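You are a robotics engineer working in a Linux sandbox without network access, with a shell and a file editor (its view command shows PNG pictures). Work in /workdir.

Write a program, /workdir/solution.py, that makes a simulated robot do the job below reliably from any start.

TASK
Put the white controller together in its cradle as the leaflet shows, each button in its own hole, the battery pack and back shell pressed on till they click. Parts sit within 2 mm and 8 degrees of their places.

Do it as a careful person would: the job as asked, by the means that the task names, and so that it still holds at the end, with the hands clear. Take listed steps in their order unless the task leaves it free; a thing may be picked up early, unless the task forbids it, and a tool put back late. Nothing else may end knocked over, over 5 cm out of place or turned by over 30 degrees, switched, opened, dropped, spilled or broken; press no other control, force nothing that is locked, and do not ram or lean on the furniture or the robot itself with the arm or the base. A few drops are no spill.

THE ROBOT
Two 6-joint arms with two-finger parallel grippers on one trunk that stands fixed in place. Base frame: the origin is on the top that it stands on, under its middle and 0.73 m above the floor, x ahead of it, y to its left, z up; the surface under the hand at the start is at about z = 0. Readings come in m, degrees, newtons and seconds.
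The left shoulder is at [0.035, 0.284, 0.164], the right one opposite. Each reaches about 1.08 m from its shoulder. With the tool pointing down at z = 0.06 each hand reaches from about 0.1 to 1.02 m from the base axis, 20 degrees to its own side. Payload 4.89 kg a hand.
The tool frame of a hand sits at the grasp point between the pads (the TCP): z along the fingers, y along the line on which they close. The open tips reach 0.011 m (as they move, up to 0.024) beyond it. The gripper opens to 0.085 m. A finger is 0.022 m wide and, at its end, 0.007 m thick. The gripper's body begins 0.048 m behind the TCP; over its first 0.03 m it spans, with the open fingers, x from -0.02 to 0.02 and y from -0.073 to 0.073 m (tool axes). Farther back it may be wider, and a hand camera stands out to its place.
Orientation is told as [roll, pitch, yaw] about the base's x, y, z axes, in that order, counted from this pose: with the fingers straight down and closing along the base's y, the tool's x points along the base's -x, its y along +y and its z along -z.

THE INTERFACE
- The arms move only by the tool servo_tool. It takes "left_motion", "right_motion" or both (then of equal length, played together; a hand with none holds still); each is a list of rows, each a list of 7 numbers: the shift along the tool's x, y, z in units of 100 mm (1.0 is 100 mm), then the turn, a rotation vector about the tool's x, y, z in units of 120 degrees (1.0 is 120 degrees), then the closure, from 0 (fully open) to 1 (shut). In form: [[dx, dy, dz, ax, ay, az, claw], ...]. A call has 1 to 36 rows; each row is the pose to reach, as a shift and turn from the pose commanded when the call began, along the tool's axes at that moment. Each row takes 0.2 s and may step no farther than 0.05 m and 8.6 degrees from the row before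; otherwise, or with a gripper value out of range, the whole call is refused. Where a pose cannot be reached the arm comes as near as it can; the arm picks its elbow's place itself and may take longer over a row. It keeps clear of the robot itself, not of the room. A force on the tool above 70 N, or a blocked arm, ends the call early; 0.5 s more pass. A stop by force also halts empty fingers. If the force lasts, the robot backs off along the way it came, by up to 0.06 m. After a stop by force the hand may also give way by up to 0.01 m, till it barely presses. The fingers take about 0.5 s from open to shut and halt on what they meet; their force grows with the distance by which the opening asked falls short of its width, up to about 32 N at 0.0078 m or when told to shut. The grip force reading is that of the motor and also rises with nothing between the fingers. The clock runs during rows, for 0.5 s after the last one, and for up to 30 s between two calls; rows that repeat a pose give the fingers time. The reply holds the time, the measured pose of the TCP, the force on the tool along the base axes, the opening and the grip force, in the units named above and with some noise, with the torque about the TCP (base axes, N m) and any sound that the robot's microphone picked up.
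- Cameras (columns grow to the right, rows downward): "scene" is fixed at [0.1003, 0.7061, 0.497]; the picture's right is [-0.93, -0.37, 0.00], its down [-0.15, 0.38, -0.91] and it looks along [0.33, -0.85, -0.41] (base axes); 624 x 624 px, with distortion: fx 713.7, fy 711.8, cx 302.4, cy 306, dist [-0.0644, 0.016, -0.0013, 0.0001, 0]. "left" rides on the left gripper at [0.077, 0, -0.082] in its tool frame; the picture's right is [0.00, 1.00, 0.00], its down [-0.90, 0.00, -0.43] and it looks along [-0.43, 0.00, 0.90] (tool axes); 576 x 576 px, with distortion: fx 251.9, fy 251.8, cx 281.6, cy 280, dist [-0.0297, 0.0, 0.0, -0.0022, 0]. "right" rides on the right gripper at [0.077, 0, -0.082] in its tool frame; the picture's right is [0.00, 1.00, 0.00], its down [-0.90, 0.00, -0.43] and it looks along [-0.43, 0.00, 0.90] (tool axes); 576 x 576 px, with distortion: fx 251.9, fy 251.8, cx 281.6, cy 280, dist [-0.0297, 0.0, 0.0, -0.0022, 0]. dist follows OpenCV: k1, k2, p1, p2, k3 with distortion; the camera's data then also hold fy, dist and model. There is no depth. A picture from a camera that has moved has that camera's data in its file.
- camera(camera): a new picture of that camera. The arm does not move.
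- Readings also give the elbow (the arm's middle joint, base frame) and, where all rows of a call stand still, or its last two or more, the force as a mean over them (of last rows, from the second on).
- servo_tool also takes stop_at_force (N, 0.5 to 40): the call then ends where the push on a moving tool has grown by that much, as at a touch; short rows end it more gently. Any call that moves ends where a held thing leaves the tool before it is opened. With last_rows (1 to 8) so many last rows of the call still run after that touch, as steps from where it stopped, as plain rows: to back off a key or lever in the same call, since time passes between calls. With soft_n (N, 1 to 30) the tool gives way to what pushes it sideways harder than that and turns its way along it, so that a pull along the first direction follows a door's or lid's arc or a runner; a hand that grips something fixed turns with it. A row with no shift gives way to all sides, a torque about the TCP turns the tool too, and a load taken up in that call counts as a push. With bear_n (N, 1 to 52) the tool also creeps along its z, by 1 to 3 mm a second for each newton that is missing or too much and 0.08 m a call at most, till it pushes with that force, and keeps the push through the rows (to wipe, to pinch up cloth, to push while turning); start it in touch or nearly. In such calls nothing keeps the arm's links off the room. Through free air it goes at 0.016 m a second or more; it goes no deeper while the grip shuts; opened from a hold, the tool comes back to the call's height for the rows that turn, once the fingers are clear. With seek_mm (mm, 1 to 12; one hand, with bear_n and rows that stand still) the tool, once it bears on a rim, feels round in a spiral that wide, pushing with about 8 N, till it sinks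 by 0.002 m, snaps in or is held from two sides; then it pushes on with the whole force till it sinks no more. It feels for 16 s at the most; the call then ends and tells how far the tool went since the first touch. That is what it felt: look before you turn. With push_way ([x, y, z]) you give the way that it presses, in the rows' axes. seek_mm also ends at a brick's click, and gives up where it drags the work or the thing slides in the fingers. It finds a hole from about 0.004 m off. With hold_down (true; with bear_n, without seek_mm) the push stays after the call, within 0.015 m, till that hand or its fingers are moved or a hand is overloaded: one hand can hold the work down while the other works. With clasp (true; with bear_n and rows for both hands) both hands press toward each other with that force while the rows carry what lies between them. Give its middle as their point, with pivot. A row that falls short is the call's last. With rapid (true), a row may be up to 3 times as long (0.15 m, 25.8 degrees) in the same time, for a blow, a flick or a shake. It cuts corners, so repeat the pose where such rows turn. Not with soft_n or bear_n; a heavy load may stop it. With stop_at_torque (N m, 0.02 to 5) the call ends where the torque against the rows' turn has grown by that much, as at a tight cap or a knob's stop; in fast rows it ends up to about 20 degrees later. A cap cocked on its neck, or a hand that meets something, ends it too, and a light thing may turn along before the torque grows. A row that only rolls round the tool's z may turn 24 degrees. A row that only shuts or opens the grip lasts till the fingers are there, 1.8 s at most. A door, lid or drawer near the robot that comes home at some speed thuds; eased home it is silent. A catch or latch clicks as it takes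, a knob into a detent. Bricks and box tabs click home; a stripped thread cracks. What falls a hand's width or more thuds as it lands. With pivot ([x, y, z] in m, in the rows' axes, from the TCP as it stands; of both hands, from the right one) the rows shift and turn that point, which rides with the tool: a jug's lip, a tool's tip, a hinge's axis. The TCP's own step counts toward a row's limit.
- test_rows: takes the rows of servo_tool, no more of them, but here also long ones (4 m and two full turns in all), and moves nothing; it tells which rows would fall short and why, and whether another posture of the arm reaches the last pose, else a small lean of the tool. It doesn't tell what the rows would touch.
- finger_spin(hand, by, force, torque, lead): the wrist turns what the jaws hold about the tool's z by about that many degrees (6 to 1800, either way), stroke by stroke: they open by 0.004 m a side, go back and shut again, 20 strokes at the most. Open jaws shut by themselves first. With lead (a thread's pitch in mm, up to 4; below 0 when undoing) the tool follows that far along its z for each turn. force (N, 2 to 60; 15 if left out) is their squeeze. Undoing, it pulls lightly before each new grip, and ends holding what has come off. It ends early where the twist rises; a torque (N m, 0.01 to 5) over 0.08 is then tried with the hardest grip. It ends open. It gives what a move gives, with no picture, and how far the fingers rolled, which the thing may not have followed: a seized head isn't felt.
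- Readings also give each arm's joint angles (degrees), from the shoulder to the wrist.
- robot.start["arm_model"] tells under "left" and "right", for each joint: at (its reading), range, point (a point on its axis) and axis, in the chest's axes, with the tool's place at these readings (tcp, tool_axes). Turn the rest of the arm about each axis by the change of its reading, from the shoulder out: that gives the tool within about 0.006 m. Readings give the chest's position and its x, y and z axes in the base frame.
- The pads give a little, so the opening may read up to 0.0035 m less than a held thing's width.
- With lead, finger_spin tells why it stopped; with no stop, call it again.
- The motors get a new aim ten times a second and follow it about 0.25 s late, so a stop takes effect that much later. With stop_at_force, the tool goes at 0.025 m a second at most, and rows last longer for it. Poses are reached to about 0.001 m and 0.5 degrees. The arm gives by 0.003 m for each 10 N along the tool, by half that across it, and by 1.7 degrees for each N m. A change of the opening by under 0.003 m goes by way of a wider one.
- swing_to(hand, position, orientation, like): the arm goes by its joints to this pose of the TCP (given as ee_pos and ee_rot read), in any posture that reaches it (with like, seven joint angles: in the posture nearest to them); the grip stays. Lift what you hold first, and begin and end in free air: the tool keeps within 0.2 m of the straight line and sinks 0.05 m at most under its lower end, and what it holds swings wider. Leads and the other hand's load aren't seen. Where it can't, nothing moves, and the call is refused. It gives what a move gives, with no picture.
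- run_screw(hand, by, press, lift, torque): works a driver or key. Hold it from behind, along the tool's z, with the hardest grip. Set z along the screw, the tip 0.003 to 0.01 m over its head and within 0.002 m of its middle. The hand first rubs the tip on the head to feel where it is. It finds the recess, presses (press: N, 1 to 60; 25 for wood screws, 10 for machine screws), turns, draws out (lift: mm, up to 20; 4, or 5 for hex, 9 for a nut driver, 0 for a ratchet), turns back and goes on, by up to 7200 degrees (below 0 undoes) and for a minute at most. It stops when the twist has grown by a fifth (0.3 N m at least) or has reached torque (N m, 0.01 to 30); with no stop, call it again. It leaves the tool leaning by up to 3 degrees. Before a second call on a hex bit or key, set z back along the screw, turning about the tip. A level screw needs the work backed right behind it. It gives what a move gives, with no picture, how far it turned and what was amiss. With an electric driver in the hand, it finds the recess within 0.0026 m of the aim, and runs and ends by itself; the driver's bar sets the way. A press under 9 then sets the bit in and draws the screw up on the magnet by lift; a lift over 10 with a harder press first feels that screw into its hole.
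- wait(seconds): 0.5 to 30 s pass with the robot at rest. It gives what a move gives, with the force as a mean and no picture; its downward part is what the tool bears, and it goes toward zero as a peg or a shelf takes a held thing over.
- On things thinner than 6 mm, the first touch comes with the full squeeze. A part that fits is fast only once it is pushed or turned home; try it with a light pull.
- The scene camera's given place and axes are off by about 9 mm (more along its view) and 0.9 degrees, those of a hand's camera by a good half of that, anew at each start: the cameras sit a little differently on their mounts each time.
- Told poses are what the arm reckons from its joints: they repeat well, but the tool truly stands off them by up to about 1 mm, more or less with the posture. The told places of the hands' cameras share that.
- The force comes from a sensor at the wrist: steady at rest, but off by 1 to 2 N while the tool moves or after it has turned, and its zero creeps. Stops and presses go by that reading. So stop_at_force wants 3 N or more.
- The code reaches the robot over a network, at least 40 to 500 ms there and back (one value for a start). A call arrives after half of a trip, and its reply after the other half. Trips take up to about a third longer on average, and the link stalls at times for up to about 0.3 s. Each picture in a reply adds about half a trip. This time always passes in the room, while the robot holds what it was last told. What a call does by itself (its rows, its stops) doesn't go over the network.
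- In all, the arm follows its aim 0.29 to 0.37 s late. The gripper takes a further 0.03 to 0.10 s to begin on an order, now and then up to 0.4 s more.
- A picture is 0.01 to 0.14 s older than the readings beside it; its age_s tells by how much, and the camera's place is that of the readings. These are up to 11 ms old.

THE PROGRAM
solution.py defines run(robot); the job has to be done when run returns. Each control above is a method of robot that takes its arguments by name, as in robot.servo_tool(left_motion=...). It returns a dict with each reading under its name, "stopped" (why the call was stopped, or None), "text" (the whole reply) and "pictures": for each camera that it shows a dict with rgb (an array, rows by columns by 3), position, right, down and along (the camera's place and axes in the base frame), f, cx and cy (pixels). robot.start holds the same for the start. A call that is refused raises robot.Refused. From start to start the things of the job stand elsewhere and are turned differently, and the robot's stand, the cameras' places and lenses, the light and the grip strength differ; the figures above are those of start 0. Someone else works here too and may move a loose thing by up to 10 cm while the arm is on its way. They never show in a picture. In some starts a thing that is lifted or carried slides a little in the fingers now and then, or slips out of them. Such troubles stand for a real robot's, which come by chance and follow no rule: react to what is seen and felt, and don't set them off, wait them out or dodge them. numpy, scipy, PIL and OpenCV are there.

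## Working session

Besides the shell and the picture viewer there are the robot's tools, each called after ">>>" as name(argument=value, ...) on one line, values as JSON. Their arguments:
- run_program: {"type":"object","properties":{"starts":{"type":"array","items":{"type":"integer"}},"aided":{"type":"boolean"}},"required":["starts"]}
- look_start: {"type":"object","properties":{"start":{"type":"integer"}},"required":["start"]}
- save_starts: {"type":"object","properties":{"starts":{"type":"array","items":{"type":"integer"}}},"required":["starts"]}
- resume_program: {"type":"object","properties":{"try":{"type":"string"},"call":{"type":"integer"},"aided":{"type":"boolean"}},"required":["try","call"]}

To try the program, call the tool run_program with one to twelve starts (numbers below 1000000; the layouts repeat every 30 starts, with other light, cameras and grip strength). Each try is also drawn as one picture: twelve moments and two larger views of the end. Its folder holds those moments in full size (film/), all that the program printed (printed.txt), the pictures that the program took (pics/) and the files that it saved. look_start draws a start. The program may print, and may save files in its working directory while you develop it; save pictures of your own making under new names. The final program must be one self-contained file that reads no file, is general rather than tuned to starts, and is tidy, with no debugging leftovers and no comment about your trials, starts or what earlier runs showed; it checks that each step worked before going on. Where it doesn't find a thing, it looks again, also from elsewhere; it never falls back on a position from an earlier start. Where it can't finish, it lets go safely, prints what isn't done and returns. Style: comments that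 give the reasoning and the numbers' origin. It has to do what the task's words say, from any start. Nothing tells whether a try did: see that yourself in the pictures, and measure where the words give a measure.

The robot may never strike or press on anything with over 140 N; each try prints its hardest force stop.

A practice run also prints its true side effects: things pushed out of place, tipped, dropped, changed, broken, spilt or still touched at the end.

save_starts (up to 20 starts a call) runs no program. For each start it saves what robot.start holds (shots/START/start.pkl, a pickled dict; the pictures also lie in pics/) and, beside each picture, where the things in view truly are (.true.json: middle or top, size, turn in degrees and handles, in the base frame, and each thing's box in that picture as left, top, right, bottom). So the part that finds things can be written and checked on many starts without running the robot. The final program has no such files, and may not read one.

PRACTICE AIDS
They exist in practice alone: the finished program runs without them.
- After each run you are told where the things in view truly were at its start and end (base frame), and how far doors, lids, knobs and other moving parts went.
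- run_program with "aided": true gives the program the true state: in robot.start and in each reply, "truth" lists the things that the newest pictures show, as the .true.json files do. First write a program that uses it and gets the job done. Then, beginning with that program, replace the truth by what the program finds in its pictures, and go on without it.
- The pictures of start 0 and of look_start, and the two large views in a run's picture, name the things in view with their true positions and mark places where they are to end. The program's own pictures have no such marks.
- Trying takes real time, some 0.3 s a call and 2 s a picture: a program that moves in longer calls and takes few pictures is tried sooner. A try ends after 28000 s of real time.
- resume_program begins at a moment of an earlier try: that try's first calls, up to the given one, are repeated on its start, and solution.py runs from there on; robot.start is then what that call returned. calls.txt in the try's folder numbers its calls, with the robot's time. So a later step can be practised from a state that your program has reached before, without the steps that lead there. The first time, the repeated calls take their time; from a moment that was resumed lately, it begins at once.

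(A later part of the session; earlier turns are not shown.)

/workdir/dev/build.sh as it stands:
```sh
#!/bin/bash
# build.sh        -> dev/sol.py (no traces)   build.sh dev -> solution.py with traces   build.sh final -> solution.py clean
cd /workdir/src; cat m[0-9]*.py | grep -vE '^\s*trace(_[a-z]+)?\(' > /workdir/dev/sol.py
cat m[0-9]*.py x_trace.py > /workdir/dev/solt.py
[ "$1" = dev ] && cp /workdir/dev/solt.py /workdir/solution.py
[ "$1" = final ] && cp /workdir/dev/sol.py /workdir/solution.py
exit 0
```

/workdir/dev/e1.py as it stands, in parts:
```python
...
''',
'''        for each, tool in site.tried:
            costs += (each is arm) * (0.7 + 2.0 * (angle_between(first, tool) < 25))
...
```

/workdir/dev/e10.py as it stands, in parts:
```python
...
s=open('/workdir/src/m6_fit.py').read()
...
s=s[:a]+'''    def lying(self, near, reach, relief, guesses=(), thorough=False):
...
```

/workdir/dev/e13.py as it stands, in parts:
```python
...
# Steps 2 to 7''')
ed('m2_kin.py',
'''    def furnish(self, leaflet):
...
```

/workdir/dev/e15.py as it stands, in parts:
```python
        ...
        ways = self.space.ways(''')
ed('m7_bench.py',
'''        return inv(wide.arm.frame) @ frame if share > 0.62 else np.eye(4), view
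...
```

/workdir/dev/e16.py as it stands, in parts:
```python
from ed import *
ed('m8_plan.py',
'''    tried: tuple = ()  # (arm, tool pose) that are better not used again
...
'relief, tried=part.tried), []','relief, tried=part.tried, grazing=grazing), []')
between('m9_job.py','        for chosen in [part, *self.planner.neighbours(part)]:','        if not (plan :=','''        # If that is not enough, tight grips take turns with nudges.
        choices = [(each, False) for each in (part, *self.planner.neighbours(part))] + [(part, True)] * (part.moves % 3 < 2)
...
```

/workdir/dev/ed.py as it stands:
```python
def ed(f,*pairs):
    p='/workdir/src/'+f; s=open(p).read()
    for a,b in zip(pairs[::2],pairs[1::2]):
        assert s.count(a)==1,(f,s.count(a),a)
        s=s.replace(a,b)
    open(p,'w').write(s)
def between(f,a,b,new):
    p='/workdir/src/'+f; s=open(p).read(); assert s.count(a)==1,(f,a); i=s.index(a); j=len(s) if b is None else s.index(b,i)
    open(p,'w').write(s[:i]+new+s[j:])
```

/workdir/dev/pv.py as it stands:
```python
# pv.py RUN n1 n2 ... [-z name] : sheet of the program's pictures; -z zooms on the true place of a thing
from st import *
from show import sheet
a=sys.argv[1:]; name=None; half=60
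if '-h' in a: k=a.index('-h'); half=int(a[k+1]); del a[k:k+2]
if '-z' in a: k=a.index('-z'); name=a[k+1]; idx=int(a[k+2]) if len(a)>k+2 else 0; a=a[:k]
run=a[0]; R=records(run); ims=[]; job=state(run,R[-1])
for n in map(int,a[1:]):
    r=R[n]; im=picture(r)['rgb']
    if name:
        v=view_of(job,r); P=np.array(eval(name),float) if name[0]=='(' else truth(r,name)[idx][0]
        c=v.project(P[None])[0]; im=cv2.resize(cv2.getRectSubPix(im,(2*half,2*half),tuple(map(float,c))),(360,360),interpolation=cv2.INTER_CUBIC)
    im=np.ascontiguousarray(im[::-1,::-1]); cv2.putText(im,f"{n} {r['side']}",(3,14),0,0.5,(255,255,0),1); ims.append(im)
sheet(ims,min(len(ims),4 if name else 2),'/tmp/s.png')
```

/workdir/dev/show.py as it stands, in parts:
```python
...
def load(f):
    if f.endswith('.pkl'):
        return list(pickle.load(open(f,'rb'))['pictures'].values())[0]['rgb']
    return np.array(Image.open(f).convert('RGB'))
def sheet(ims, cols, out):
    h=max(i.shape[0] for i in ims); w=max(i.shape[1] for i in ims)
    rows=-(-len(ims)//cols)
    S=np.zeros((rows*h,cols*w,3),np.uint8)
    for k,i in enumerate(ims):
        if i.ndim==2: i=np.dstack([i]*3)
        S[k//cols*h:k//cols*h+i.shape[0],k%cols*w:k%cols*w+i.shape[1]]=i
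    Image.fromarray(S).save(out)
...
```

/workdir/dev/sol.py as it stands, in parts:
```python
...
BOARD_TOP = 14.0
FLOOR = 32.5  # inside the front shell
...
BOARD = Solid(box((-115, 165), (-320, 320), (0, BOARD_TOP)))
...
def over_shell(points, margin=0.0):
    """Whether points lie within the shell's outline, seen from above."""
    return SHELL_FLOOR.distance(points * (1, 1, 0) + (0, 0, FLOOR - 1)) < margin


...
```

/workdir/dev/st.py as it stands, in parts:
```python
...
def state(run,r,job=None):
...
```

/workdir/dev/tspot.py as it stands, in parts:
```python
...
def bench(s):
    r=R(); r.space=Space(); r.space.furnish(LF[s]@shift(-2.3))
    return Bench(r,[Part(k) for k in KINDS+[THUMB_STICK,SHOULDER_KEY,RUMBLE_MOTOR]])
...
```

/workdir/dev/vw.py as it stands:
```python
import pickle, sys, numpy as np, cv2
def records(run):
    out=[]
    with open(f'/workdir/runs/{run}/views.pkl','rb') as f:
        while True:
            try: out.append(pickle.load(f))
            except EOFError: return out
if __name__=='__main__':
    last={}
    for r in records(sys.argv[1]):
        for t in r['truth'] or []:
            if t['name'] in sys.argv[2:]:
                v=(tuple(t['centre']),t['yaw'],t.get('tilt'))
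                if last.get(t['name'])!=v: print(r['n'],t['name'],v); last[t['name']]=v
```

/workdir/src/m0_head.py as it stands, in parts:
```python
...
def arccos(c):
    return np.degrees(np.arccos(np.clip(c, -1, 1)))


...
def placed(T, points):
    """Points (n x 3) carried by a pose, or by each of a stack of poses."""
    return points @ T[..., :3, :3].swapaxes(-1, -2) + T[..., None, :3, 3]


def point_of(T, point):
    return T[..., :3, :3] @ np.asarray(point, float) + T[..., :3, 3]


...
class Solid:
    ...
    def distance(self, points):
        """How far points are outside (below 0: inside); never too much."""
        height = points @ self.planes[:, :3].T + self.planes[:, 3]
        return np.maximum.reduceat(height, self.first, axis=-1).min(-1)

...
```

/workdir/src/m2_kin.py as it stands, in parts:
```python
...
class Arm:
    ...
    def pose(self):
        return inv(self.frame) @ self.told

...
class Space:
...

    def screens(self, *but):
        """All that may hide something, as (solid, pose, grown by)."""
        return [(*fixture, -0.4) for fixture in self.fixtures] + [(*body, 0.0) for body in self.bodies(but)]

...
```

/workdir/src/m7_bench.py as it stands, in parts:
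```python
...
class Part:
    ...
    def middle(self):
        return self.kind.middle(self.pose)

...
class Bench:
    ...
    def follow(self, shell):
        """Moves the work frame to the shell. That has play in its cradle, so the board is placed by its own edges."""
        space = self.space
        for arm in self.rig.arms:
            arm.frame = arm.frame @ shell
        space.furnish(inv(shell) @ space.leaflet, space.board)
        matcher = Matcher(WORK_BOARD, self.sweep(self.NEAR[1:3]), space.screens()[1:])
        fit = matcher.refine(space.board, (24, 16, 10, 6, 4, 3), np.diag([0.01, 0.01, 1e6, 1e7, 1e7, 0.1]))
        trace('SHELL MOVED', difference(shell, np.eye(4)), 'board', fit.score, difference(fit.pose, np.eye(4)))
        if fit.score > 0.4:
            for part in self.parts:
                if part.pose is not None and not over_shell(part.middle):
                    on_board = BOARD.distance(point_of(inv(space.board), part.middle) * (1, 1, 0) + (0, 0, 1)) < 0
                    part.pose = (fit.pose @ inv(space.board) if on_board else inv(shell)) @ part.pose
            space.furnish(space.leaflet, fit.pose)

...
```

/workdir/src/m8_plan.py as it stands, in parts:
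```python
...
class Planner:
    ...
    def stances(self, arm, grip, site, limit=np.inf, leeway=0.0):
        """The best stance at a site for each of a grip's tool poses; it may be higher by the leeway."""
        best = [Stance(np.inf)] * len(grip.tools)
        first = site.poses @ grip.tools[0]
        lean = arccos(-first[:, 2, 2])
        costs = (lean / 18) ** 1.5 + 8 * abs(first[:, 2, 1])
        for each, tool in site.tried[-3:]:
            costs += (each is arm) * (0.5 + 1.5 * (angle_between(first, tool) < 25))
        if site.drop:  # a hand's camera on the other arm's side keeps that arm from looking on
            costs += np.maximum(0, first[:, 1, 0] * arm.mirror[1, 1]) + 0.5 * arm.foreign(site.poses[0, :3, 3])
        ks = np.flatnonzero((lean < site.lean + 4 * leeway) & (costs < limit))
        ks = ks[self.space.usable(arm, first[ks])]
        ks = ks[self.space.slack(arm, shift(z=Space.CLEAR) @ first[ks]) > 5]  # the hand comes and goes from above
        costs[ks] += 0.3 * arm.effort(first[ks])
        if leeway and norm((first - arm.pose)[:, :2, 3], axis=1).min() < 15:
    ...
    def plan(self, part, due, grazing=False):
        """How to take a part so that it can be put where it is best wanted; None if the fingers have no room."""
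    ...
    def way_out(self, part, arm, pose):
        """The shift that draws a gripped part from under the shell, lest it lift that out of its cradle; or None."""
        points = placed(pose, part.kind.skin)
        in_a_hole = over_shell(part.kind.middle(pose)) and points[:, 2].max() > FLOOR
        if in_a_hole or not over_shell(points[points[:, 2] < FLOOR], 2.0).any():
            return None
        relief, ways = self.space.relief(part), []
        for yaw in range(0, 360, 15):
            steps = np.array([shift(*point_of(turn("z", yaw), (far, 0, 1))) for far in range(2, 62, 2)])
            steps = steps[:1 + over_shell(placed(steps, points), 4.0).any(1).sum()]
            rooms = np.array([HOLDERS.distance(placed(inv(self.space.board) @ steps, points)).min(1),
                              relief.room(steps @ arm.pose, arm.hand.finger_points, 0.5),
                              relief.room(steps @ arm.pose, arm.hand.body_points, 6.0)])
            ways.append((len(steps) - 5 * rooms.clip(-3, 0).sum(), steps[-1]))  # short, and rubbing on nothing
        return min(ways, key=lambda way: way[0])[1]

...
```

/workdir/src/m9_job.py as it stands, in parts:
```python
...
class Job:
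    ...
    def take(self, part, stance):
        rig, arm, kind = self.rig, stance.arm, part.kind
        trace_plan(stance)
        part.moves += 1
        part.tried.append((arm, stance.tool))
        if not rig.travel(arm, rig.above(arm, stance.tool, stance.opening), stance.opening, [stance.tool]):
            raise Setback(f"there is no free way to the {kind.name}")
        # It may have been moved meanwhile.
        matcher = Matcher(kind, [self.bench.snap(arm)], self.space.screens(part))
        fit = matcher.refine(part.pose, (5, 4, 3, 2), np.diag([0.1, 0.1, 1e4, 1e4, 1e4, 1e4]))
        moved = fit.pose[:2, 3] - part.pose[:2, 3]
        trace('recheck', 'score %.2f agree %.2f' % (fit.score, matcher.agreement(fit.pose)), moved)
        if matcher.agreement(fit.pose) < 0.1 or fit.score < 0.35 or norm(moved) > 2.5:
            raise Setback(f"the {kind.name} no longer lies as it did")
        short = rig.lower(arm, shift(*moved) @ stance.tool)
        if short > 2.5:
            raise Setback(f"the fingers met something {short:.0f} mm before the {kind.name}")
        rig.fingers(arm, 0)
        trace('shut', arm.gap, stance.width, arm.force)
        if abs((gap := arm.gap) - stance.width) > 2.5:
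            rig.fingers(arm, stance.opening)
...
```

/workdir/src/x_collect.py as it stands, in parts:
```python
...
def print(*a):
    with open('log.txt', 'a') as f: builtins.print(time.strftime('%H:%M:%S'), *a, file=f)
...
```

>>> run_program(starts=[50,54,55,56,58,59,85], aided=true)

```text
start 50: the program ran to its end; ended at 963 s after 476 calls; force stops 0; side effects: none; picture: runs/027_start50/film.png
truly, at the start (base frame, m): orange button middle [0.206, -0.116, 0.009], turned -123.0 degrees; teal button middle [0.217, -0.047, 0.023], turned 32.0 degrees; purple button middle [0.383, -0.245, 0.023], turned -48.0 degrees; pink button middle [0.265, 0.229, 0.009], turned 117.0 degrees; thumb stick middle [0.284, -0.315, 0.028], turned 34.0 degrees; thumb stick middle [0.205, 0.122, 0.014], turned 155.0 degrees; cross pad middle [0.24, 0.183, 0.023], turned 80.0 degrees; rumble motor middle [0.48, 0.064, 0.023], turned 57.0 degrees; rumble motor middle [0.531, 0.124, 0.009], turned -3.0 degrees; shoulder key middle [0.312, 0.029, 0.02], turned -116.0 degrees; shoulder key middle [0.175, -0.23, 0.006], turned 124.0 degrees; circuit board middle [0.447, -0.115, 0.029], turned -90.0 degrees; battery pack middle [0.322, -0.247, 0.019], turned 6.0 degrees; back shell middle [0.418, -0.4, 0.026], turned 56.0 degrees; controller leaflet middle [0.627, -0.126, 0.133], turned -91.0 degrees; green work board middle [0.355, -0.115, 0.019], turned -90.0 degrees
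truly, at the end (base frame, m): shoulder key middle [0.375, -0.163, 0.039], turned -90.0 degrees; shoulder key middle [0.374, -0.066, 0.039], turned -90.0 degrees; back shell middle [0.316, -0.115, 0.058], turned -90.0 degrees; front shell middle [0.316, -0.115, 0.041], turned -90.0 degrees; green work board middle [0.355, -0.115, 0.019], turned -90.0 degrees; controller leaflet middle [0.627, -0.126, 0.133], turned -91.0 degrees
Setback: the teal button is not where it was seen.
The controller is put together.

start 54: the program ran to its end; ended at 785 s after 444 calls; force stops 0; side effects: none; picture: runs/027_start54/film.png
truly, at the start (base frame, m): orange button middle [0.456, 0.155, 0.023], turned 143.0 degrees; teal button middle [0.511, 0.011, 0.009], turned -147.0 degrees; purple button middle [0.431, 0.267, 0.023], turned 114.0 degrees; thumb stick middle [0.378, 0.268, 0.028], turned 37.0 degrees; thumb stick middle [0.226, 0.178, 0.028], turned 52.0 degrees; cross pad middle [0.301, 0.297, 0.023], turned 85.0 degrees; rumble motor middle [0.423, -0.117, 0.023], turned -95.0 degrees; rumble motor middle [0.192, 0.269, 0.009], turned -152.0 degrees; shoulder key middle [0.511, -0.12, 0.006], turned -109.0 degrees; shoulder key middle [0.22, 0.095, 0.02], turned -61.0 degrees; circuit board middle [0.447, -0.015, 0.029], turned -90.0 degrees; battery pack middle [0.274, -0.38, 0.005], turned -23.0 degrees; back shell middle [0.411, -0.268, 0.026], turned 81.0 degrees; controller leaflet middle [0.63, -0.015, 0.133], turned -90.0 degrees; front shell middle [0.316, -0.015, 0.041], turned -90.0 degrees
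truly, at the end (base frame, m): shoulder key middle [0.375, -0.063, 0.039], turned -90.0 degrees; shoulder key middle [0.374, 0.033, 0.039], turned -90.0 degrees; back shell middle [0.316, -0.015, 0.058], turned -90.0 degrees; front shell middle [0.316, -0.015, 0.041], turned -90.0 degrees; green work board middle [0.355, -0.015, 0.019], turned -90.0 degrees; controller leaflet middle [0.63, -0.015, 0.133], turned -90.0 degrees
Setback: the rumble motor is not where it was seen.
The controller is put together.

start 55: the program ran to its end; ended at 1377 s after 690 calls; force stops 0; side effects: none; picture: runs/027_start55/film.png
truly, at the start (base frame, m): orange button middle [0.367, 0.385, 0.023], turned -90.0 degrees; teal button middle [0.359, 0.194, 0.023], turned -66.0 degrees; purple button middle [0.402, 0.311, 0.023], turned 99.0 degrees; pink button middle [0.371, 0.348, 0.023], turned -42.0 degrees; thumb stick middle [0.453, 0.173, 0.014], turned 24.0 degrees; thumb stick middle [0.17, 0.289, 0.028], turned -161.0 degrees; cross pad middle [0.264, 0.415, 0.014], turned -36.0 degrees; rumble motor middle [0.431, -0.047, 0.023], turned 9.0 degrees; rumble motor middle [0.171, 0.367, 0.023], turned 55.0 degrees; shoulder key middle [0.148, -0.123, 0.006], turned -49.0 degrees; shoulder key middle [0.138, 0.039, 0.006], turned -78.0 degrees; circuit board middle [0.397, 0.085, 0.029], turned -90.0 degrees; battery pack middle [0.144, -0.211, 0.013], turned -149.0 degrees; back shell middle [0.349, -0.228, 0.026], turned -61.0 degrees; controller leaflet middle [0.58, 0.085, 0.133], turned -90.0 degrees; front shell middle [0.266, 0.085, 0.041], turned -90.0 degrees
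truly, at the end (base frame, m): orange button middle [0.303, 0.132, 0.036], turned 177.0 degrees; teal button middle [0.29, 0.145, 0.036], turned 40.0 degrees; purple button middle [0.29, 0.118, 0.036], turned 82.0 degrees; pink button middle [0.277, 0.132, 0.036], turned -72.0 degrees; thumb stick middle [0.267, 0.105, 0.031], turned -8.0 degrees; thumb stick middle [0.267, 0.066, 0.031], turned 107.0 degrees; cross pad middle [0.291, 0.039, 0.036], turned -179.0 degrees; rumble motor middle [0.232, 0.029, 0.042], turned 90.0 degrees; rumble motor middle [0.171, 0.367, 0.023], turned 55.0 degrees; shoulder key middle [0.324, 0.037, 0.039], turned -90.0 degrees; shoulder key middle [0.324, 0.133, 0.039], turned -90.0 degrees; circuit board middle [0.395, 0.085, 0.029], turned -90.0 degrees; battery pack middle [0.143, -0.211, 0.013], turned -149.0 degrees; back shell middle [0.347, -0.228, 0.026], turned -61.0 degrees; front shell middle [0.266, 0.086, 0.041], turned -90.0 degrees; green work board middle [0.305, 0.085, 0.019], turned -90.0 degrees
Setback: the teal button is not where it was seen.
Setback: the purple button has left the fingers.
Setback: the thumb stick has left the fingers.
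Setback: the rumble motor no longer lies as it did.
Setback: the rumble motor no longer lies as it did.
Setback: the rumble motor no longer lies as it did.
Setback: the rumble motor no longer lies as it did.
Setback: the rumble motor no longer lies as it did.
Setback: the rumble motor no longer lies as it did.
Setback: the rumble motor no longer lies as it did.
Setback: the rumble motor no longer lies as it did.
Setback: the rumble motor no longer lies as it did.
Setback: the rumble motor no longer lies as it did.
Setback: the rumble motor no longer lies as it did.
Setback: the rumble motor no longer lies as it did.
Setback: the rumble motor no longer lies as it did.
Stopped: the rumble motor no longer lies as it did.
Not in place: rumble motor, circuit board, battery pack, back shell

start 56: the program ran to its end; ended at 759 s after 432 calls; force stops 0; side effects: none; picture: runs/027_start56/film.png
truly, at the start (base frame, m): orange button middle [0.219, 0.189, 0.023], turned 75.0 degrees; teal button middle [0.178, 0.136, 0.009], turned 142.0 degrees; purple button middle [0.176, -0.151, 0.009], turned -35.0 degrees; pink button middle [0.209, -0.231, 0.009], turned -140.0 degrees; thumb stick middle [0.386, 0.134, 0.028], turned -48.0 degrees; thumb stick middle [0.38, 0.0, 0.028], turned -9.0 degrees; cross pad middle [0.198, -0.05, 0.009], turned -169.0 degrees; rumble motor middle [0.419, 0.196, 0.023], turned 96.0 degrees; rumble motor middle [0.261, 0.226, 0.009], turned 167.0 degrees; shoulder key middle [0.178, -0.186, 0.006], turned -47.0 degrees; shoulder key middle [0.314, -0.432, 0.02], turned -70.0 degrees; circuit board middle [0.447, -0.115, 0.029], turned -90.0 degrees; battery pack middle [0.269, -0.271, 0.019], turned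 -138.0 degrees; back shell middle [0.382, -0.32, 0.026], turned -90.0 degrees; front shell middle [0.317, -0.115, 0.041], turned -90.0 degrees; green work board middle [0.355, -0.115, 0.019], turned -90.0 degrees
truly, at the end (base frame, m): back shell middle [0.317, -0.115, 0.058], turned -90.0 degrees; front shell middle [0.317, -0.115, 0.041], turned -89.0 degrees; green work board middle [0.355, -0.115, 0.019], turned -90.0 degrees; controller leaflet middle [0.615, -0.147, 0.133], turned -90.0 degrees
The controller is put together.

start 58: the program ran to its end; ended at 794 s after 459 calls; force stops 0; side effects: none; picture: runs/027_start58/film.png
truly, at the start (base frame, m): orange button middle [0.225, 0.222, 0.023], turned -109.0 degrees; teal button middle [0.395, 0.127, 0.023], turned -89.0 degrees; purple button middle [0.157, -0.225, 0.009], turned -61.0 degrees; pink button middle [0.318, 0.098, 0.023], turned -139.0 degrees; thumb stick middle [0.4, 0.206, 0.028], turned 175.0 degrees; thumb stick middle [0.137, -0.078, 0.014], turned -108.0 degrees; cross pad middle [0.312, 0.225, 0.023], turned 73.0 degrees; rumble motor middle [0.188, 0.193, 0.023], turned 162.0 degrees; rumble motor middle [0.203, 0.096, 0.023], turned -149.0 degrees; shoulder key middle [0.383, -0.267, 0.02], turned 173.0 degrees; shoulder key middle [0.454, -0.194, 0.015], turned 43.0 degrees; circuit board middle [0.397, -0.065, 0.029], turned -90.0 degrees; battery pack middle [0.187, -0.014, 0.019], turned 151.0 degrees; back shell middle [0.333, -0.385, 0.026], turned 73.0 degrees; controller leaflet middle [0.58, -0.065, 0.133], turned -90.0 degrees; green work board middle [0.305, -0.065, 0.019], turned -90.0 degrees
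truly, at the end (base frame, m): shoulder key middle [0.323, -0.015, 0.039], turned -89.0 degrees; shoulder key middle [0.326, -0.111, 0.039], turned -89.0 degrees; back shell middle [0.266, -0.065, 0.058], turned -89.0 degrees; front shell middle [0.266, -0.065, 0.041], turned -89.0 degrees; green work board middle [0.305, -0.065, 0.019], turned -90.0 degrees; controller leaflet middle [0.58, -0.065, 0.133], turned -90.0 degrees
The controller is put together.

start 59: the program ran to its end; ended at 888 s after 523 calls; force stops 0; side effects: none; picture: runs/027_start59/film.png
truly, at the start (base frame, m): orange button middle [0.486, 0.171, 0.023], turned -2.0 degrees; teal button middle [0.182, 0.267, 0.009], turned -154.0 degrees; purple button middle [0.413, 0.097, 0.023], turned 60.0 degrees; pink button middle [0.25, -0.128, 0.023], turned -12.0 degrees; thumb stick middle [0.226, 0.18, 0.028], turned -173.0 degrees; thumb stick middle [0.328, 0.267, 0.028], turned 88.0 degrees; cross pad middle [0.196, -0.001, 0.009], turned 145.0 degrees; rumble motor middle [0.484, 0.224, 0.023], turned -15.0 degrees; rumble motor middle [0.239, 0.324, 0.009], turned 117.0 degrees; shoulder key middle [0.229, -0.091, 0.02], turned -166.0 degrees; shoulder key middle [0.26, 0.081, 0.02], turned 146.0 degrees; circuit board middle [0.447, -0.015, 0.029], turned -90.0 degrees; battery pack middle [0.199, -0.152, 0.013], turned 110.0 degrees; back shell middle [0.446, -0.236, 0.026], turned -95.0 degrees; controller leaflet middle [0.63, -0.079, 0.133], turned -89.0 degrees; front shell middle [0.316, -0.015, 0.041], turned -90.0 degrees
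truly, at the end (base frame, m): shoulder key middle [0.375, -0.062, 0.039], turned -90.0 degrees; shoulder key middle [0.374, 0.034, 0.039], turned -89.0 degrees; back shell middle [0.317, -0.014, 0.058], turned -90.0 degrees; green work board middle [0.355, -0.015, 0.019], turned -90.0 degrees; front shell middle [0.317, -0.015, 0.041], turned -89.0 degrees; controller leaflet middle [0.63, -0.079, 0.133], turned -89.0 degrees
Setback: the purple button is not where it was seen.
The controller is put together.

start 85: the program ran to its end; ended at 1825 s after 1455 calls; force stops 0; side effects: none; picture: runs/027_start85/film.png
truly, at the start (base frame, m): orange button middle [0.367, 0.385, 0.023], turned -90.0 degrees; teal button middle [0.359, 0.194, 0.023], turned -66.0 degrees; purple button middle [0.402, 0.311, 0.023], turned 99.0 degrees; pink button middle [0.371, 0.348, 0.023], turned -42.0 degrees; thumb stick middle [0.453, 0.173, 0.014], turned 24.0 degrees; thumb stick middle [0.17, 0.289, 0.028], turned -161.0 degrees; cross pad middle [0.264, 0.415, 0.014], turned -36.0 degrees; rumble motor middle [0.431, -0.047, 0.023], turned 9.0 degrees; rumble motor middle [0.171, 0.367, 0.023], turned 55.0 degrees; shoulder key middle [0.148, -0.123, 0.006], turned -49.0 degrees; shoulder key middle [0.138, 0.039, 0.006], turned -78.0 degrees; circuit board middle [0.397, 0.085, 0.029], turned -90.0 degrees; battery pack middle [0.144, -0.211, 0.013], turned -149.0 degrees; back shell middle [0.349, -0.228, 0.026], turned -61.0 degrees; controller leaflet middle [0.58, 0.085, 0.133], turned -90.0 degrees; front shell middle [0.266, 0.085, 0.041], turned -90.0 degrees
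truly, at the end (base frame, m): orange button middle [0.305, 0.131, 0.036], turned -156.0 degrees; teal button middle [0.292, 0.144, 0.036], turned -179.0 degrees; purple button middle [0.292, 0.118, 0.036], turned 82.0 degrees; pink button middle [0.279, 0.131, 0.036], turned -68.0 degrees; thumb stick middle [0.269, 0.065, 0.031], turned 19.0 degrees; thumb stick middle [0.269, 0.105, 0.031], turned 34.0 degrees; cross pad middle [0.292, 0.039, 0.036], turned 180.0 degrees; rumble motor middle [-0.09, -0.004, 0.009], turned -2.0 degrees; rumble motor middle [0.234, 0.028, 0.041], turned 90.0 degrees; shoulder key middle [0.326, 0.036, 0.039], turned -90.0 degrees; shoulder key middle [0.325, 0.132, 0.039], turned -91.0 degrees; circuit board middle [0.389, 0.084, 0.029], turned -90.0 degrees; battery pack middle [0.143, -0.211, 0.013], turned -149.0 degrees; back shell middle [0.34, -0.229, 0.026], turned -62.0 degrees; front shell middle [0.267, 0.085, 0.041], turned -90.0 degrees; green work board middle [0.306, 0.084, 0.019], turned -90.0 degrees
Setback: the thumb stick is not where it was seen.
Setback: the rumble motor is not where it was seen.
Setback: the rumble motor is nowhere to be seen.
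Setback: the rumble motor is nowhere to be seen.
Setback: the rumble motor is nowhere to be seen.
Setback: the rumble motor is nowhere to be seen.
Setback: the rumble motor is nowhere to be seen.
Setback: the rumble motor is nowhere to be seen.
Setback: the rumble motor is nowhere to be seen.
Setback: the rumble motor is nowhere to be seen.
Stopped: it takes too long.
Not in place: rumble motor, circuit board, battery pack, back shell
```

```bash
cd /workdir; grep -n "rumble\|recheck\|plan" runs/027_start55/log.txt | sed -n '/advance rumble/,$p' | grep -v "JUDGE\|===\|SETB\|check score" | cut -d: -f2- | cut -c1-165 | head -14; echo; grep "rumble" runs/027_start85/log.txt | grep -v "JUDGE\|===" | cut -c1-150 | head -6; cd dev; python - <<'E'
from vw import records
R=records('027_start85'); last={}
for r in R[:130]:
    for t in r['truth'] or []:
        k=t['name'],t['centre'][1]>0.2
        if t['name'] in('rumble motor','circuit board') and last.get(k)!=t['centre']: last[k]=t['centre']; print(r['n'],t['name'][:4],t['centre'],t.get('tilt'),end='; ')
E
```

```text
 920/1065 measured 2 score 0.79 rival 0.27 agree 0.89 rumble motor [ 143.  -132.8   23.3] tilt 0 yaw 9 TRUE err [-1.5 -0.8 -0.5] tilt 40 yaw 9.0
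 920/1067 plan right w 27 costs 5.2 3.8 4.9 open 39 39 lean 0 0 seat 1
 939/1085 held rumble motor [0.84 0.8 ] doubt 0.11 moved [-0.11 -0.63 -0.25 -0.12  1.43  0.02] gap 26.7
 939/1085 held rumble motor [-46.3 -57.1  65.8] tilt 1 yaw 90 TRUE err [-0.2  0.3 -1.1] tilt 40 yaw 90.0
 959/1103 measured 2 score 0.58 rival 0.53 agree 0.80 rumble motor [-109.9  281.4   25.7] tilt 0 yaw 56 TRUE err [0.5 0.2 1.8] tilt 1 yaw 55.0
 959/1104 plan right w 18 costs 4.2 8.7 3.0 open 30 22 lean 15 15 seat 0
 990/1131 measured 2 score 0.58 rival 0.45 agree 0.86 rumble motor [-110.6  281.8   25.4] tilt 0 yaw 54 TRUE err [-0.2  0.5  1.5] tilt 1 yaw 55.0
 990/1132 plan right w 18 costs 6.8 8.7 3.0 open 30 22 lean 15 15 seat 0
1023/1159 measured 2 score 0.67 rival 0.44 agree 0.86 rumble motor [-110.6  281.5   24.9] tilt 0 yaw 54 TRUE err [-0.2  0.3  1. ] tilt 1 yaw 55.0
1023/1159 plan right w 18 costs 8.8 8.7 3.0 open 30 22 lean 15 15 seat 0
1056/1185 measured 2 score 0.65 rival 0.44 agree 0.87 rumble motor [-110.5  281.5   25.6] tilt 0 yaw 54 TRUE err [-0.1  0.2  1.7] tilt 1 yaw 55.0
1056/1186 plan right w 18 costs 10.8 8.7 3.0 open 30 22 lean 15 15 seat 0
1090/1212 measured 2 score 0.58 rival 0.42 agree 0.86 rumble motor [-110.6  281.5   25.2] tilt 0 yaw 55 TRUE err [-0.2  0.3  1.3] tilt 1 yaw 55.0
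1090/1212 plan right w 18 costs 10.8 8.7 3.0 open 30 22 lean 15 15 seat 0

  95/ 222 identified 0.85 rumble motor [ 150.9 -131.8   22.5] tilt 0 yaw 9 TRUE err [-0.5 -0.2 -0.9] tilt 0 yaw 9.0
  95/ 222 identified 0.78 rumble motor [-109.4  281.7   23. ] tilt 0 yaw 55 TRUE err [-0.3 -0.3 -0.5] tilt 0 yaw 55.0
 749/ 976 measured 2 score -0.57 rival -0.71 agree 0.00 rumble motor [ 158.  -132.7    7.3] tilt 3 yaw -0 TRUE err [ 264.1 -414.7  -16.1] tilt 1 yaw 5
 749/ 976 !!! SETBACK the rumble motor is not where it was seen
 883/1129 !!! SETBACK the rumble motor is nowhere to be seen
 895/1143 measured 2 score 0.78 rival 0.46 agree 0.84 rumble motor [-106.3  281.7   23.3] tilt 0 yaw 53 TRUE err [-0.2 -0.3 -0.2] tilt 1 yaw 54.0
0 rumb [0.431, -0.047, 0.023] 0; 0 rumb [0.171, 0.367, 0.023] 0; 0 circ [0.397, 0.085, 0.029] 0; 51 rumb [-0.09, -0.004, 0.009] 70; 51 rumb [0.174, 0.367, 0.023] 1; 51 circ [0.389, 0.084, 0.029] 0; 
```

```bash
cd /workdir && awk '$1+0>=950 && $1+0<=1012' runs/027_start55/log.txt | grep -v "JUDGE\|check score" | cut -c1-130 | head -24; grep -B1 -A3 "pic 51 " runs/027_start85/log.txt | cut -c1-100; cd dev; n=$(grep -B1 "recheck" ../runs/027_start55/log.txt | awk '$1+0>=960 && /pic/{print $(NF-1)}' | head -1); python pv.py 027_start55 $((n-2)) $((n-1)) $n -z "(-110,281,23)" && cp /tmp/s.png /tmp/s2.png && python pv.py 027_start55 $n && python -c "
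from show import *
a=load('/tmp/s2.png'); b=cv2.resize(load('/tmp/s.png'),(360,360)); sheet([np.hstack([a,b])],1,'/tmp/s.png')"
```

```text
 950/1093   pic 136 right
 950/1094   pic 137 left
 950/1095 gauged right 0.93 [ 0.42 -0.21  0.  ]
 950/1095 gauged left 0.99 [ 1.37 -0.33  0.09]
 950/1095 === advance rumble motor
 954/1098   pic 138 left
 959/1102   pic 139 left
 959/1103 measured 2 score 0.58 rival 0.53 agree 0.80 rumble motor [-109.9  281.4   25.7] tilt 0 yaw 56 TRUE err [0.5 0.2 1.8] til
 959/1104 plan right w 18 costs 4.2 8.7 3.0 open 30 22 lean 15 15 seat 0
 969/1110   pic 140 right
 969/1110 !!! SETBACK the rumble motor no longer lies as it did
 978/1116   pic 141 left
 978/1117 gauged left 0.96 [ 0.8  -0.92 -0.22]
 978/1117 === review: rim -0.0 to 0.5
 980/1119   pic 142 left
 980/1120 gauged left 0.95 [ 0.43 -1.39 -0.48]
 980/1121 === advance rumble motor
 985/1125   pic 143 left
 990/1130   pic 144 left
 990/1131 measured 2 score 0.58 rival 0.45 agree 0.86 rumble motor [-110.6  281.8   25.4] tilt 0 yaw 54 TRUE err [-0.2  0.5  1.5] 
 990/1132 plan right w 18 costs 6.8 8.7 3.0 open 30 22 lean 15 15 seat 0
1002/1139   pic 145 right
1002/1139 !!! SETBACK the rumble motor no longer lies as it did
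1011/1146   pic 146 left
 304/ 440 shut 10.70 11.00 [ 0.  -0.5 -0.1]
 311/ 452   pic 51 left
 311/ 454   pic 52 right
 311/ 454 gauged left 0.95 [-0.75 -0.54 -0.05]
 311/ 454 gauged right 0.98 [-0.94 -0.43  0.29]
```

View /tmp/s.png

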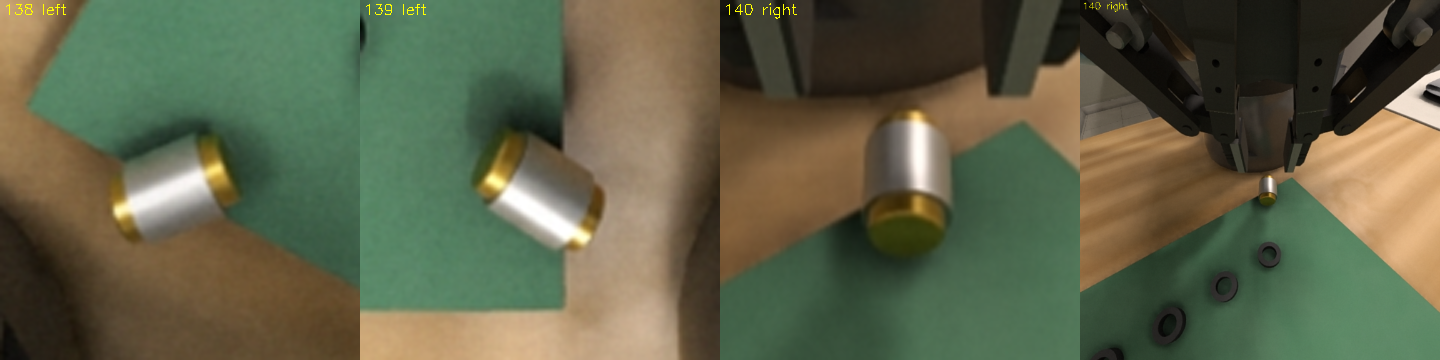

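```bash
cd /workdir && awk '$1+0>=960' runs/027_start55/log.txt | grep "recheck" | cut -c1-100 | head -3; awk '$1+0>=280 && $1+0<=312' runs/027_start85/log.txt | grep -v "JUDGE\|gauged" | cut -c1-140; cd dev; python pv.py 027_start85 48 49 50 -z "(172,88,10)"; python - <<'E'
from vw import records
R=records('027_start85')
for r in R[46:53]: print(r['n'],[(t['name'][:4],t['centre']) for t in r['truth'] if t['name'] in('circuit board','green work board')])
E
```

```text
 969/1110 recheck score 0.64 agree 1.00 [ 2.72 -0.87]
1002/1139 recheck score 0.68 agree 0.98 [ 2.95 -1.21]
1033/1166 recheck score 0.75 agree 1.00 [ 2.86 -0.65]
 283/ 413   pic 47 left
 283/ 413 check score 0.89 doubt 0.21 agree 1.00 pink button [-2.  45.7 35.9] tilt 2 yaw -90 TRUE err [ 0.8 -1.5 -0.5] tilt 1 yaw -68.0
 283/ 414 check score 0.92 doubt 0.22 agree 1.00 purple button [11.2 32.8 35.9] tilt 1 yaw -90 TRUE err [-0.  -1.4 -0.5] tilt 1 yaw 85.0
 283/ 414 check score 0.91 doubt 0.20 agree 0.72 orange button [23.7 46.1 35.8] tilt 1 yaw -90 TRUE err [ 0.5 -1.1 -0.6] tilt 1 yaw -157.0
 283/ 414 === advance thumb stick
 288/ 418   pic 48 left
 293/ 424   pic 49 left
 293/ 426 measured 2 score 1.00 rival 0.19 agree 0.88 thumb stick [172.8  88.4  14.6] tilt 3 yaw -19 TRUE err [-0.3 -0.   0.1] tilt 3 yaw 24
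 293/ 428 plan left w 11 costs 1.1 0.6 0.3 open 23 23 lean 3 0 seat 1
 300/ 436   pic 50 left
 300/ 436 recheck score 1.12 agree 1.00 [-0.01 -0.05]
 303/ 439 lower [-0.2   0.52  0.47  0.23  0.14  0.22] [0.1 0.  0.1]
 304/ 440 shut 10.70 11.00 [ 0.  -0.5 -0.1]
 311/ 452   pic 51 left
 311/ 454   pic 52 right
 311/ 454 held thumb stick [0.9  0.86] doubt 0.13 moved [ 0.42 -1.16  0.06  0.27 -1.09  0.  ] gap 10.7
 311/ 454 held thumb stick [-12.8 -19.7  70.1] tilt 1 yaw -30 TRUE err [-1.  -0.9 -0.4] tilt 2 yaw 19.0
46 [('circ', [0.397, 0.085, 0.029]), ('gree', [0.305, 0.085, 0.019])]
47 [('circ', [0.397, 0.085, 0.029]), ('gree', [0.305, 0.085, 0.019])]
48 [('circ', [0.397, 0.085, 0.029]), ('gree', [0.305, 0.085, 0.019])]
49 [('circ', [0.397, 0.085, 0.029]), ('gree', [0.305, 0.085, 0.019])]
50 [('circ', [0.397, 0.085, 0.029]), ('gree', [0.305, 0.085, 0.019])]
51 [('circ', [0.389, 0.084, 0.029]), ('gree', [0.306, 0.084, 0.019])]
52 [('circ', [0.389, 0.084, 0.029]), ('gree', [0.306, 0.084, 0.019])]
```

View /tmp/s.png

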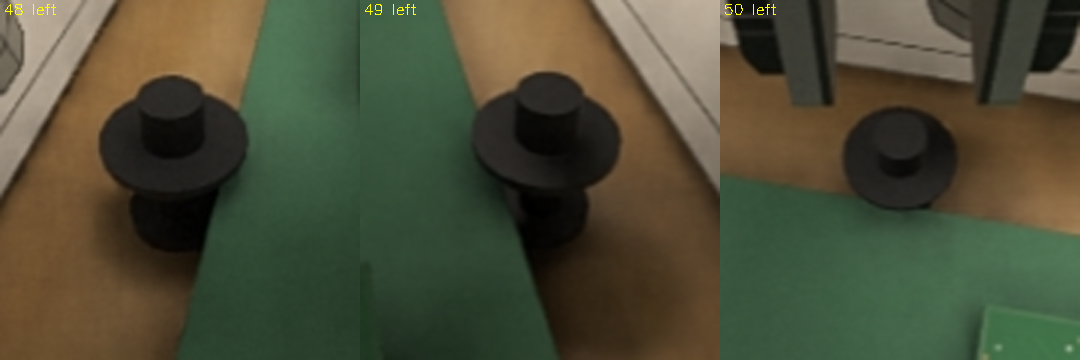

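```bash
cd /workdir/dev && python - <<'E'
from ed import ed, between
ed('m2_kin.py', '''    def screens(self, *but):
''', '''    def over_board(self, points, margin=0.0):
        return BOARD.distance(placed(inv(self.board), points) * (1, 1, 0) + (0, 0, 1)) < margin

    def beneath(self, points, margin):
        """Whether points lie under the shell, or under the edge of the work board, which stands clear of the table."""
        z = points[..., 2]
        return (over_shell(points, margin) & (z < FLOOR)) | (self.over_board(points, margin) & (z < BOARD_TOP - 4))

    def screens(self, *but):
''')
ed('m7_bench.py', '''                    on_board = BOARD.distance(point_of(inv(space.board), part.middle) * (1, 1, 0) + (0, 0, 1)) < 0
                    part.pose = (fit.pose @ inv(space.board) if on_board else inv(shell)) @ part.pose
''', '''                    on_board = space.over_board(part.middle[None]).any()
                    part.pose = (fit.pose @ inv(space.board) if on_board else inv(shell)) @ part.pose
''')
ed('m8_plan.py', '''        """The shift that draws a gripped part from under the shell, lest it lift that out of its cradle; or None."""
''', '''        """The shift that draws a gripped part from under the shell or the board, lest it lift them; or None."""
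''', '''not over_shell(points[points[:, 2] < FLOOR], 2.0).any():''', '''not self.space.beneath(points, 2.0).any():''',
'''over_shell(placed(steps, points), 4.0).any(1).sum()]''', '''self.space.beneath(placed(steps, points), 4.0).any(1).sum()]''',
'''site.tried[-3:]:''', '''site.tried:''')
ed('m9_job.py', '''        # It may have been moved meanwhile.
''', '''        # It may have been moved meanwhile. The arms may also disagree by a few mm, so each setback allows one more.
''', '''norm(moved) > 2.5:''', '''norm(moved) > 2.5 + part.setbacks:''')
E
./build.sh; cat > wo2.py <<'E'
from st import *
import glob
# which parts of each start would be drawn out
seen=set()
for d in sorted(glob.glob('/workdir/runs/01[5-9]_*')+glob.glob('/workdir/runs/02[0167]_*'))[::-1]:
    run=d.split('/')[-1]; L=int(run.split('start')[1])%30
    if L in seen or not os.path.exists(d+'/views.pkl'): continue
    R=records(run); r=next((r for r in R if sum(p[0] is not None for p in r['parts'])>=12),None)
    if r is None: continue
    seen.add(L); job=state(run,r)
    for p in job.bench.parts:
        if p.pose is not None and job.space.beneath(P:=placed(p.pose,p.kind.skin),2.0).any():
            st=job.planner.plan(p,True) or job.planner.plan(p,True,True); w=None
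            if st:
                a=st.arm; told,gap=a.told,a.gap; a.told=a.frame@st.tool; a.gap=st.width; w=job.planner.way_out(p,a,p.pose)[:3,3]; a.told,a.gap=told,gap
            print(L,p.kind.name,p.middle.round(),'tilt %.0f'%arccos(p.pose[2,2]),'truly' if job.space.beneath(P,0).any() else '',w)
print(sorted(set(range(30))-seen))
E
python wo2.py
```

```text
25 thumb stick [173.  88.  14.] tilt 4 truly [6. 0. 1.]Traceback (most recent call last):
  File "/workdir/dev/wo2.py", line 13, in <module>
    st=job.planner.plan(p,True) or job.planner.plan(p,True,True); w=None
       ~~~~~~~~~~~~~~~~^^^^^^^^
  File "/workdir/dev/sol.py", line 1999, in plan
    for sites in self.sites(part, part.pose, relief, due):
                 ~~~~~~~~~~^^^^^^^^^^^^^^^^^^^^^^^^^^^^^^
  File "/workdir/dev/sol.py", line 1977, in sites
    places = list(self.free_places(part, relief))
  File "/workdir/dev/sol.py", line 1957, in free_places
    merit -= 30 * (norm(xy - part.last_seen[:2], axis=-1) < 40)
                             ~~~~~~~~~~~~~~^^^^
TypeError: 'NoneType' object is not subscriptable
```

```bash
cd /workdir/dev && sed -i 's/            st=job.planner.plan(p,True) or/            p.last_seen=p.middle; st=job.planner.plan(p,True) or/' wo2.py && python wo2.py
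```

```text
25 thumb stick [173.  88.  14.] tilt 4 truly [6. 0. 1.]
25 cross pad [-17. 329.  14.] tilt 68  [2.83 2.83 1.  ]
28 purple button [-122. -161.   10.] tilt 5  [-2.83  2.83  1.  ]
28 battery pack [-93.  51.  20.] tilt 0 truly [-10.   0.   1.]
26 pink button [-120. -117.   10.] tilt 0  [-4.  0.  1.]
21 teal button [-121.  247.   12.] tilt 9  [-3.86  1.04  1.  ]
19 shoulder key [177. -74.   9.] tilt 0  [4. 0. 1.]
16 rumble motor [-28. 334.  10.] tilt 0 truly [4.24 4.24 1.  ]
13 thumb stick [-124.  -56.   13.] tilt 0  [-3.86  1.04  1.  ]
5 thumb stick [181. 228.  12.] tilt 77  [4. 0. 1.]
17 rumble motor [176.  33.   9.] tilt 0 truly [5.2 3.  1. ]
11 pink button [-122.  180.    8.] tilt 0  [-1.93  0.52  1.  ]
11 shoulder key [-125.  -88.    4.] tilt 90  [-3.86  1.04  1.  ]
8 cross pad [175. 233.  14.] tilt 66  [4. 0. 1.]
1 shoulder key [-134.  -38.    7.] tilt 0  [-2.83  2.83  1.  ]
18 cross pad [-15. 330.  14.] tilt 64  [1.41 1.41 1.  ]
9 thumb stick [175.  81.  14.] tilt 0  [4. 0. 1.]
[]
```

```bash
cd /workdir && dev/build.sh dev && python -c "import solution" && awk 'length>120' dev/sol.py | wc -l
```

```text
0
```

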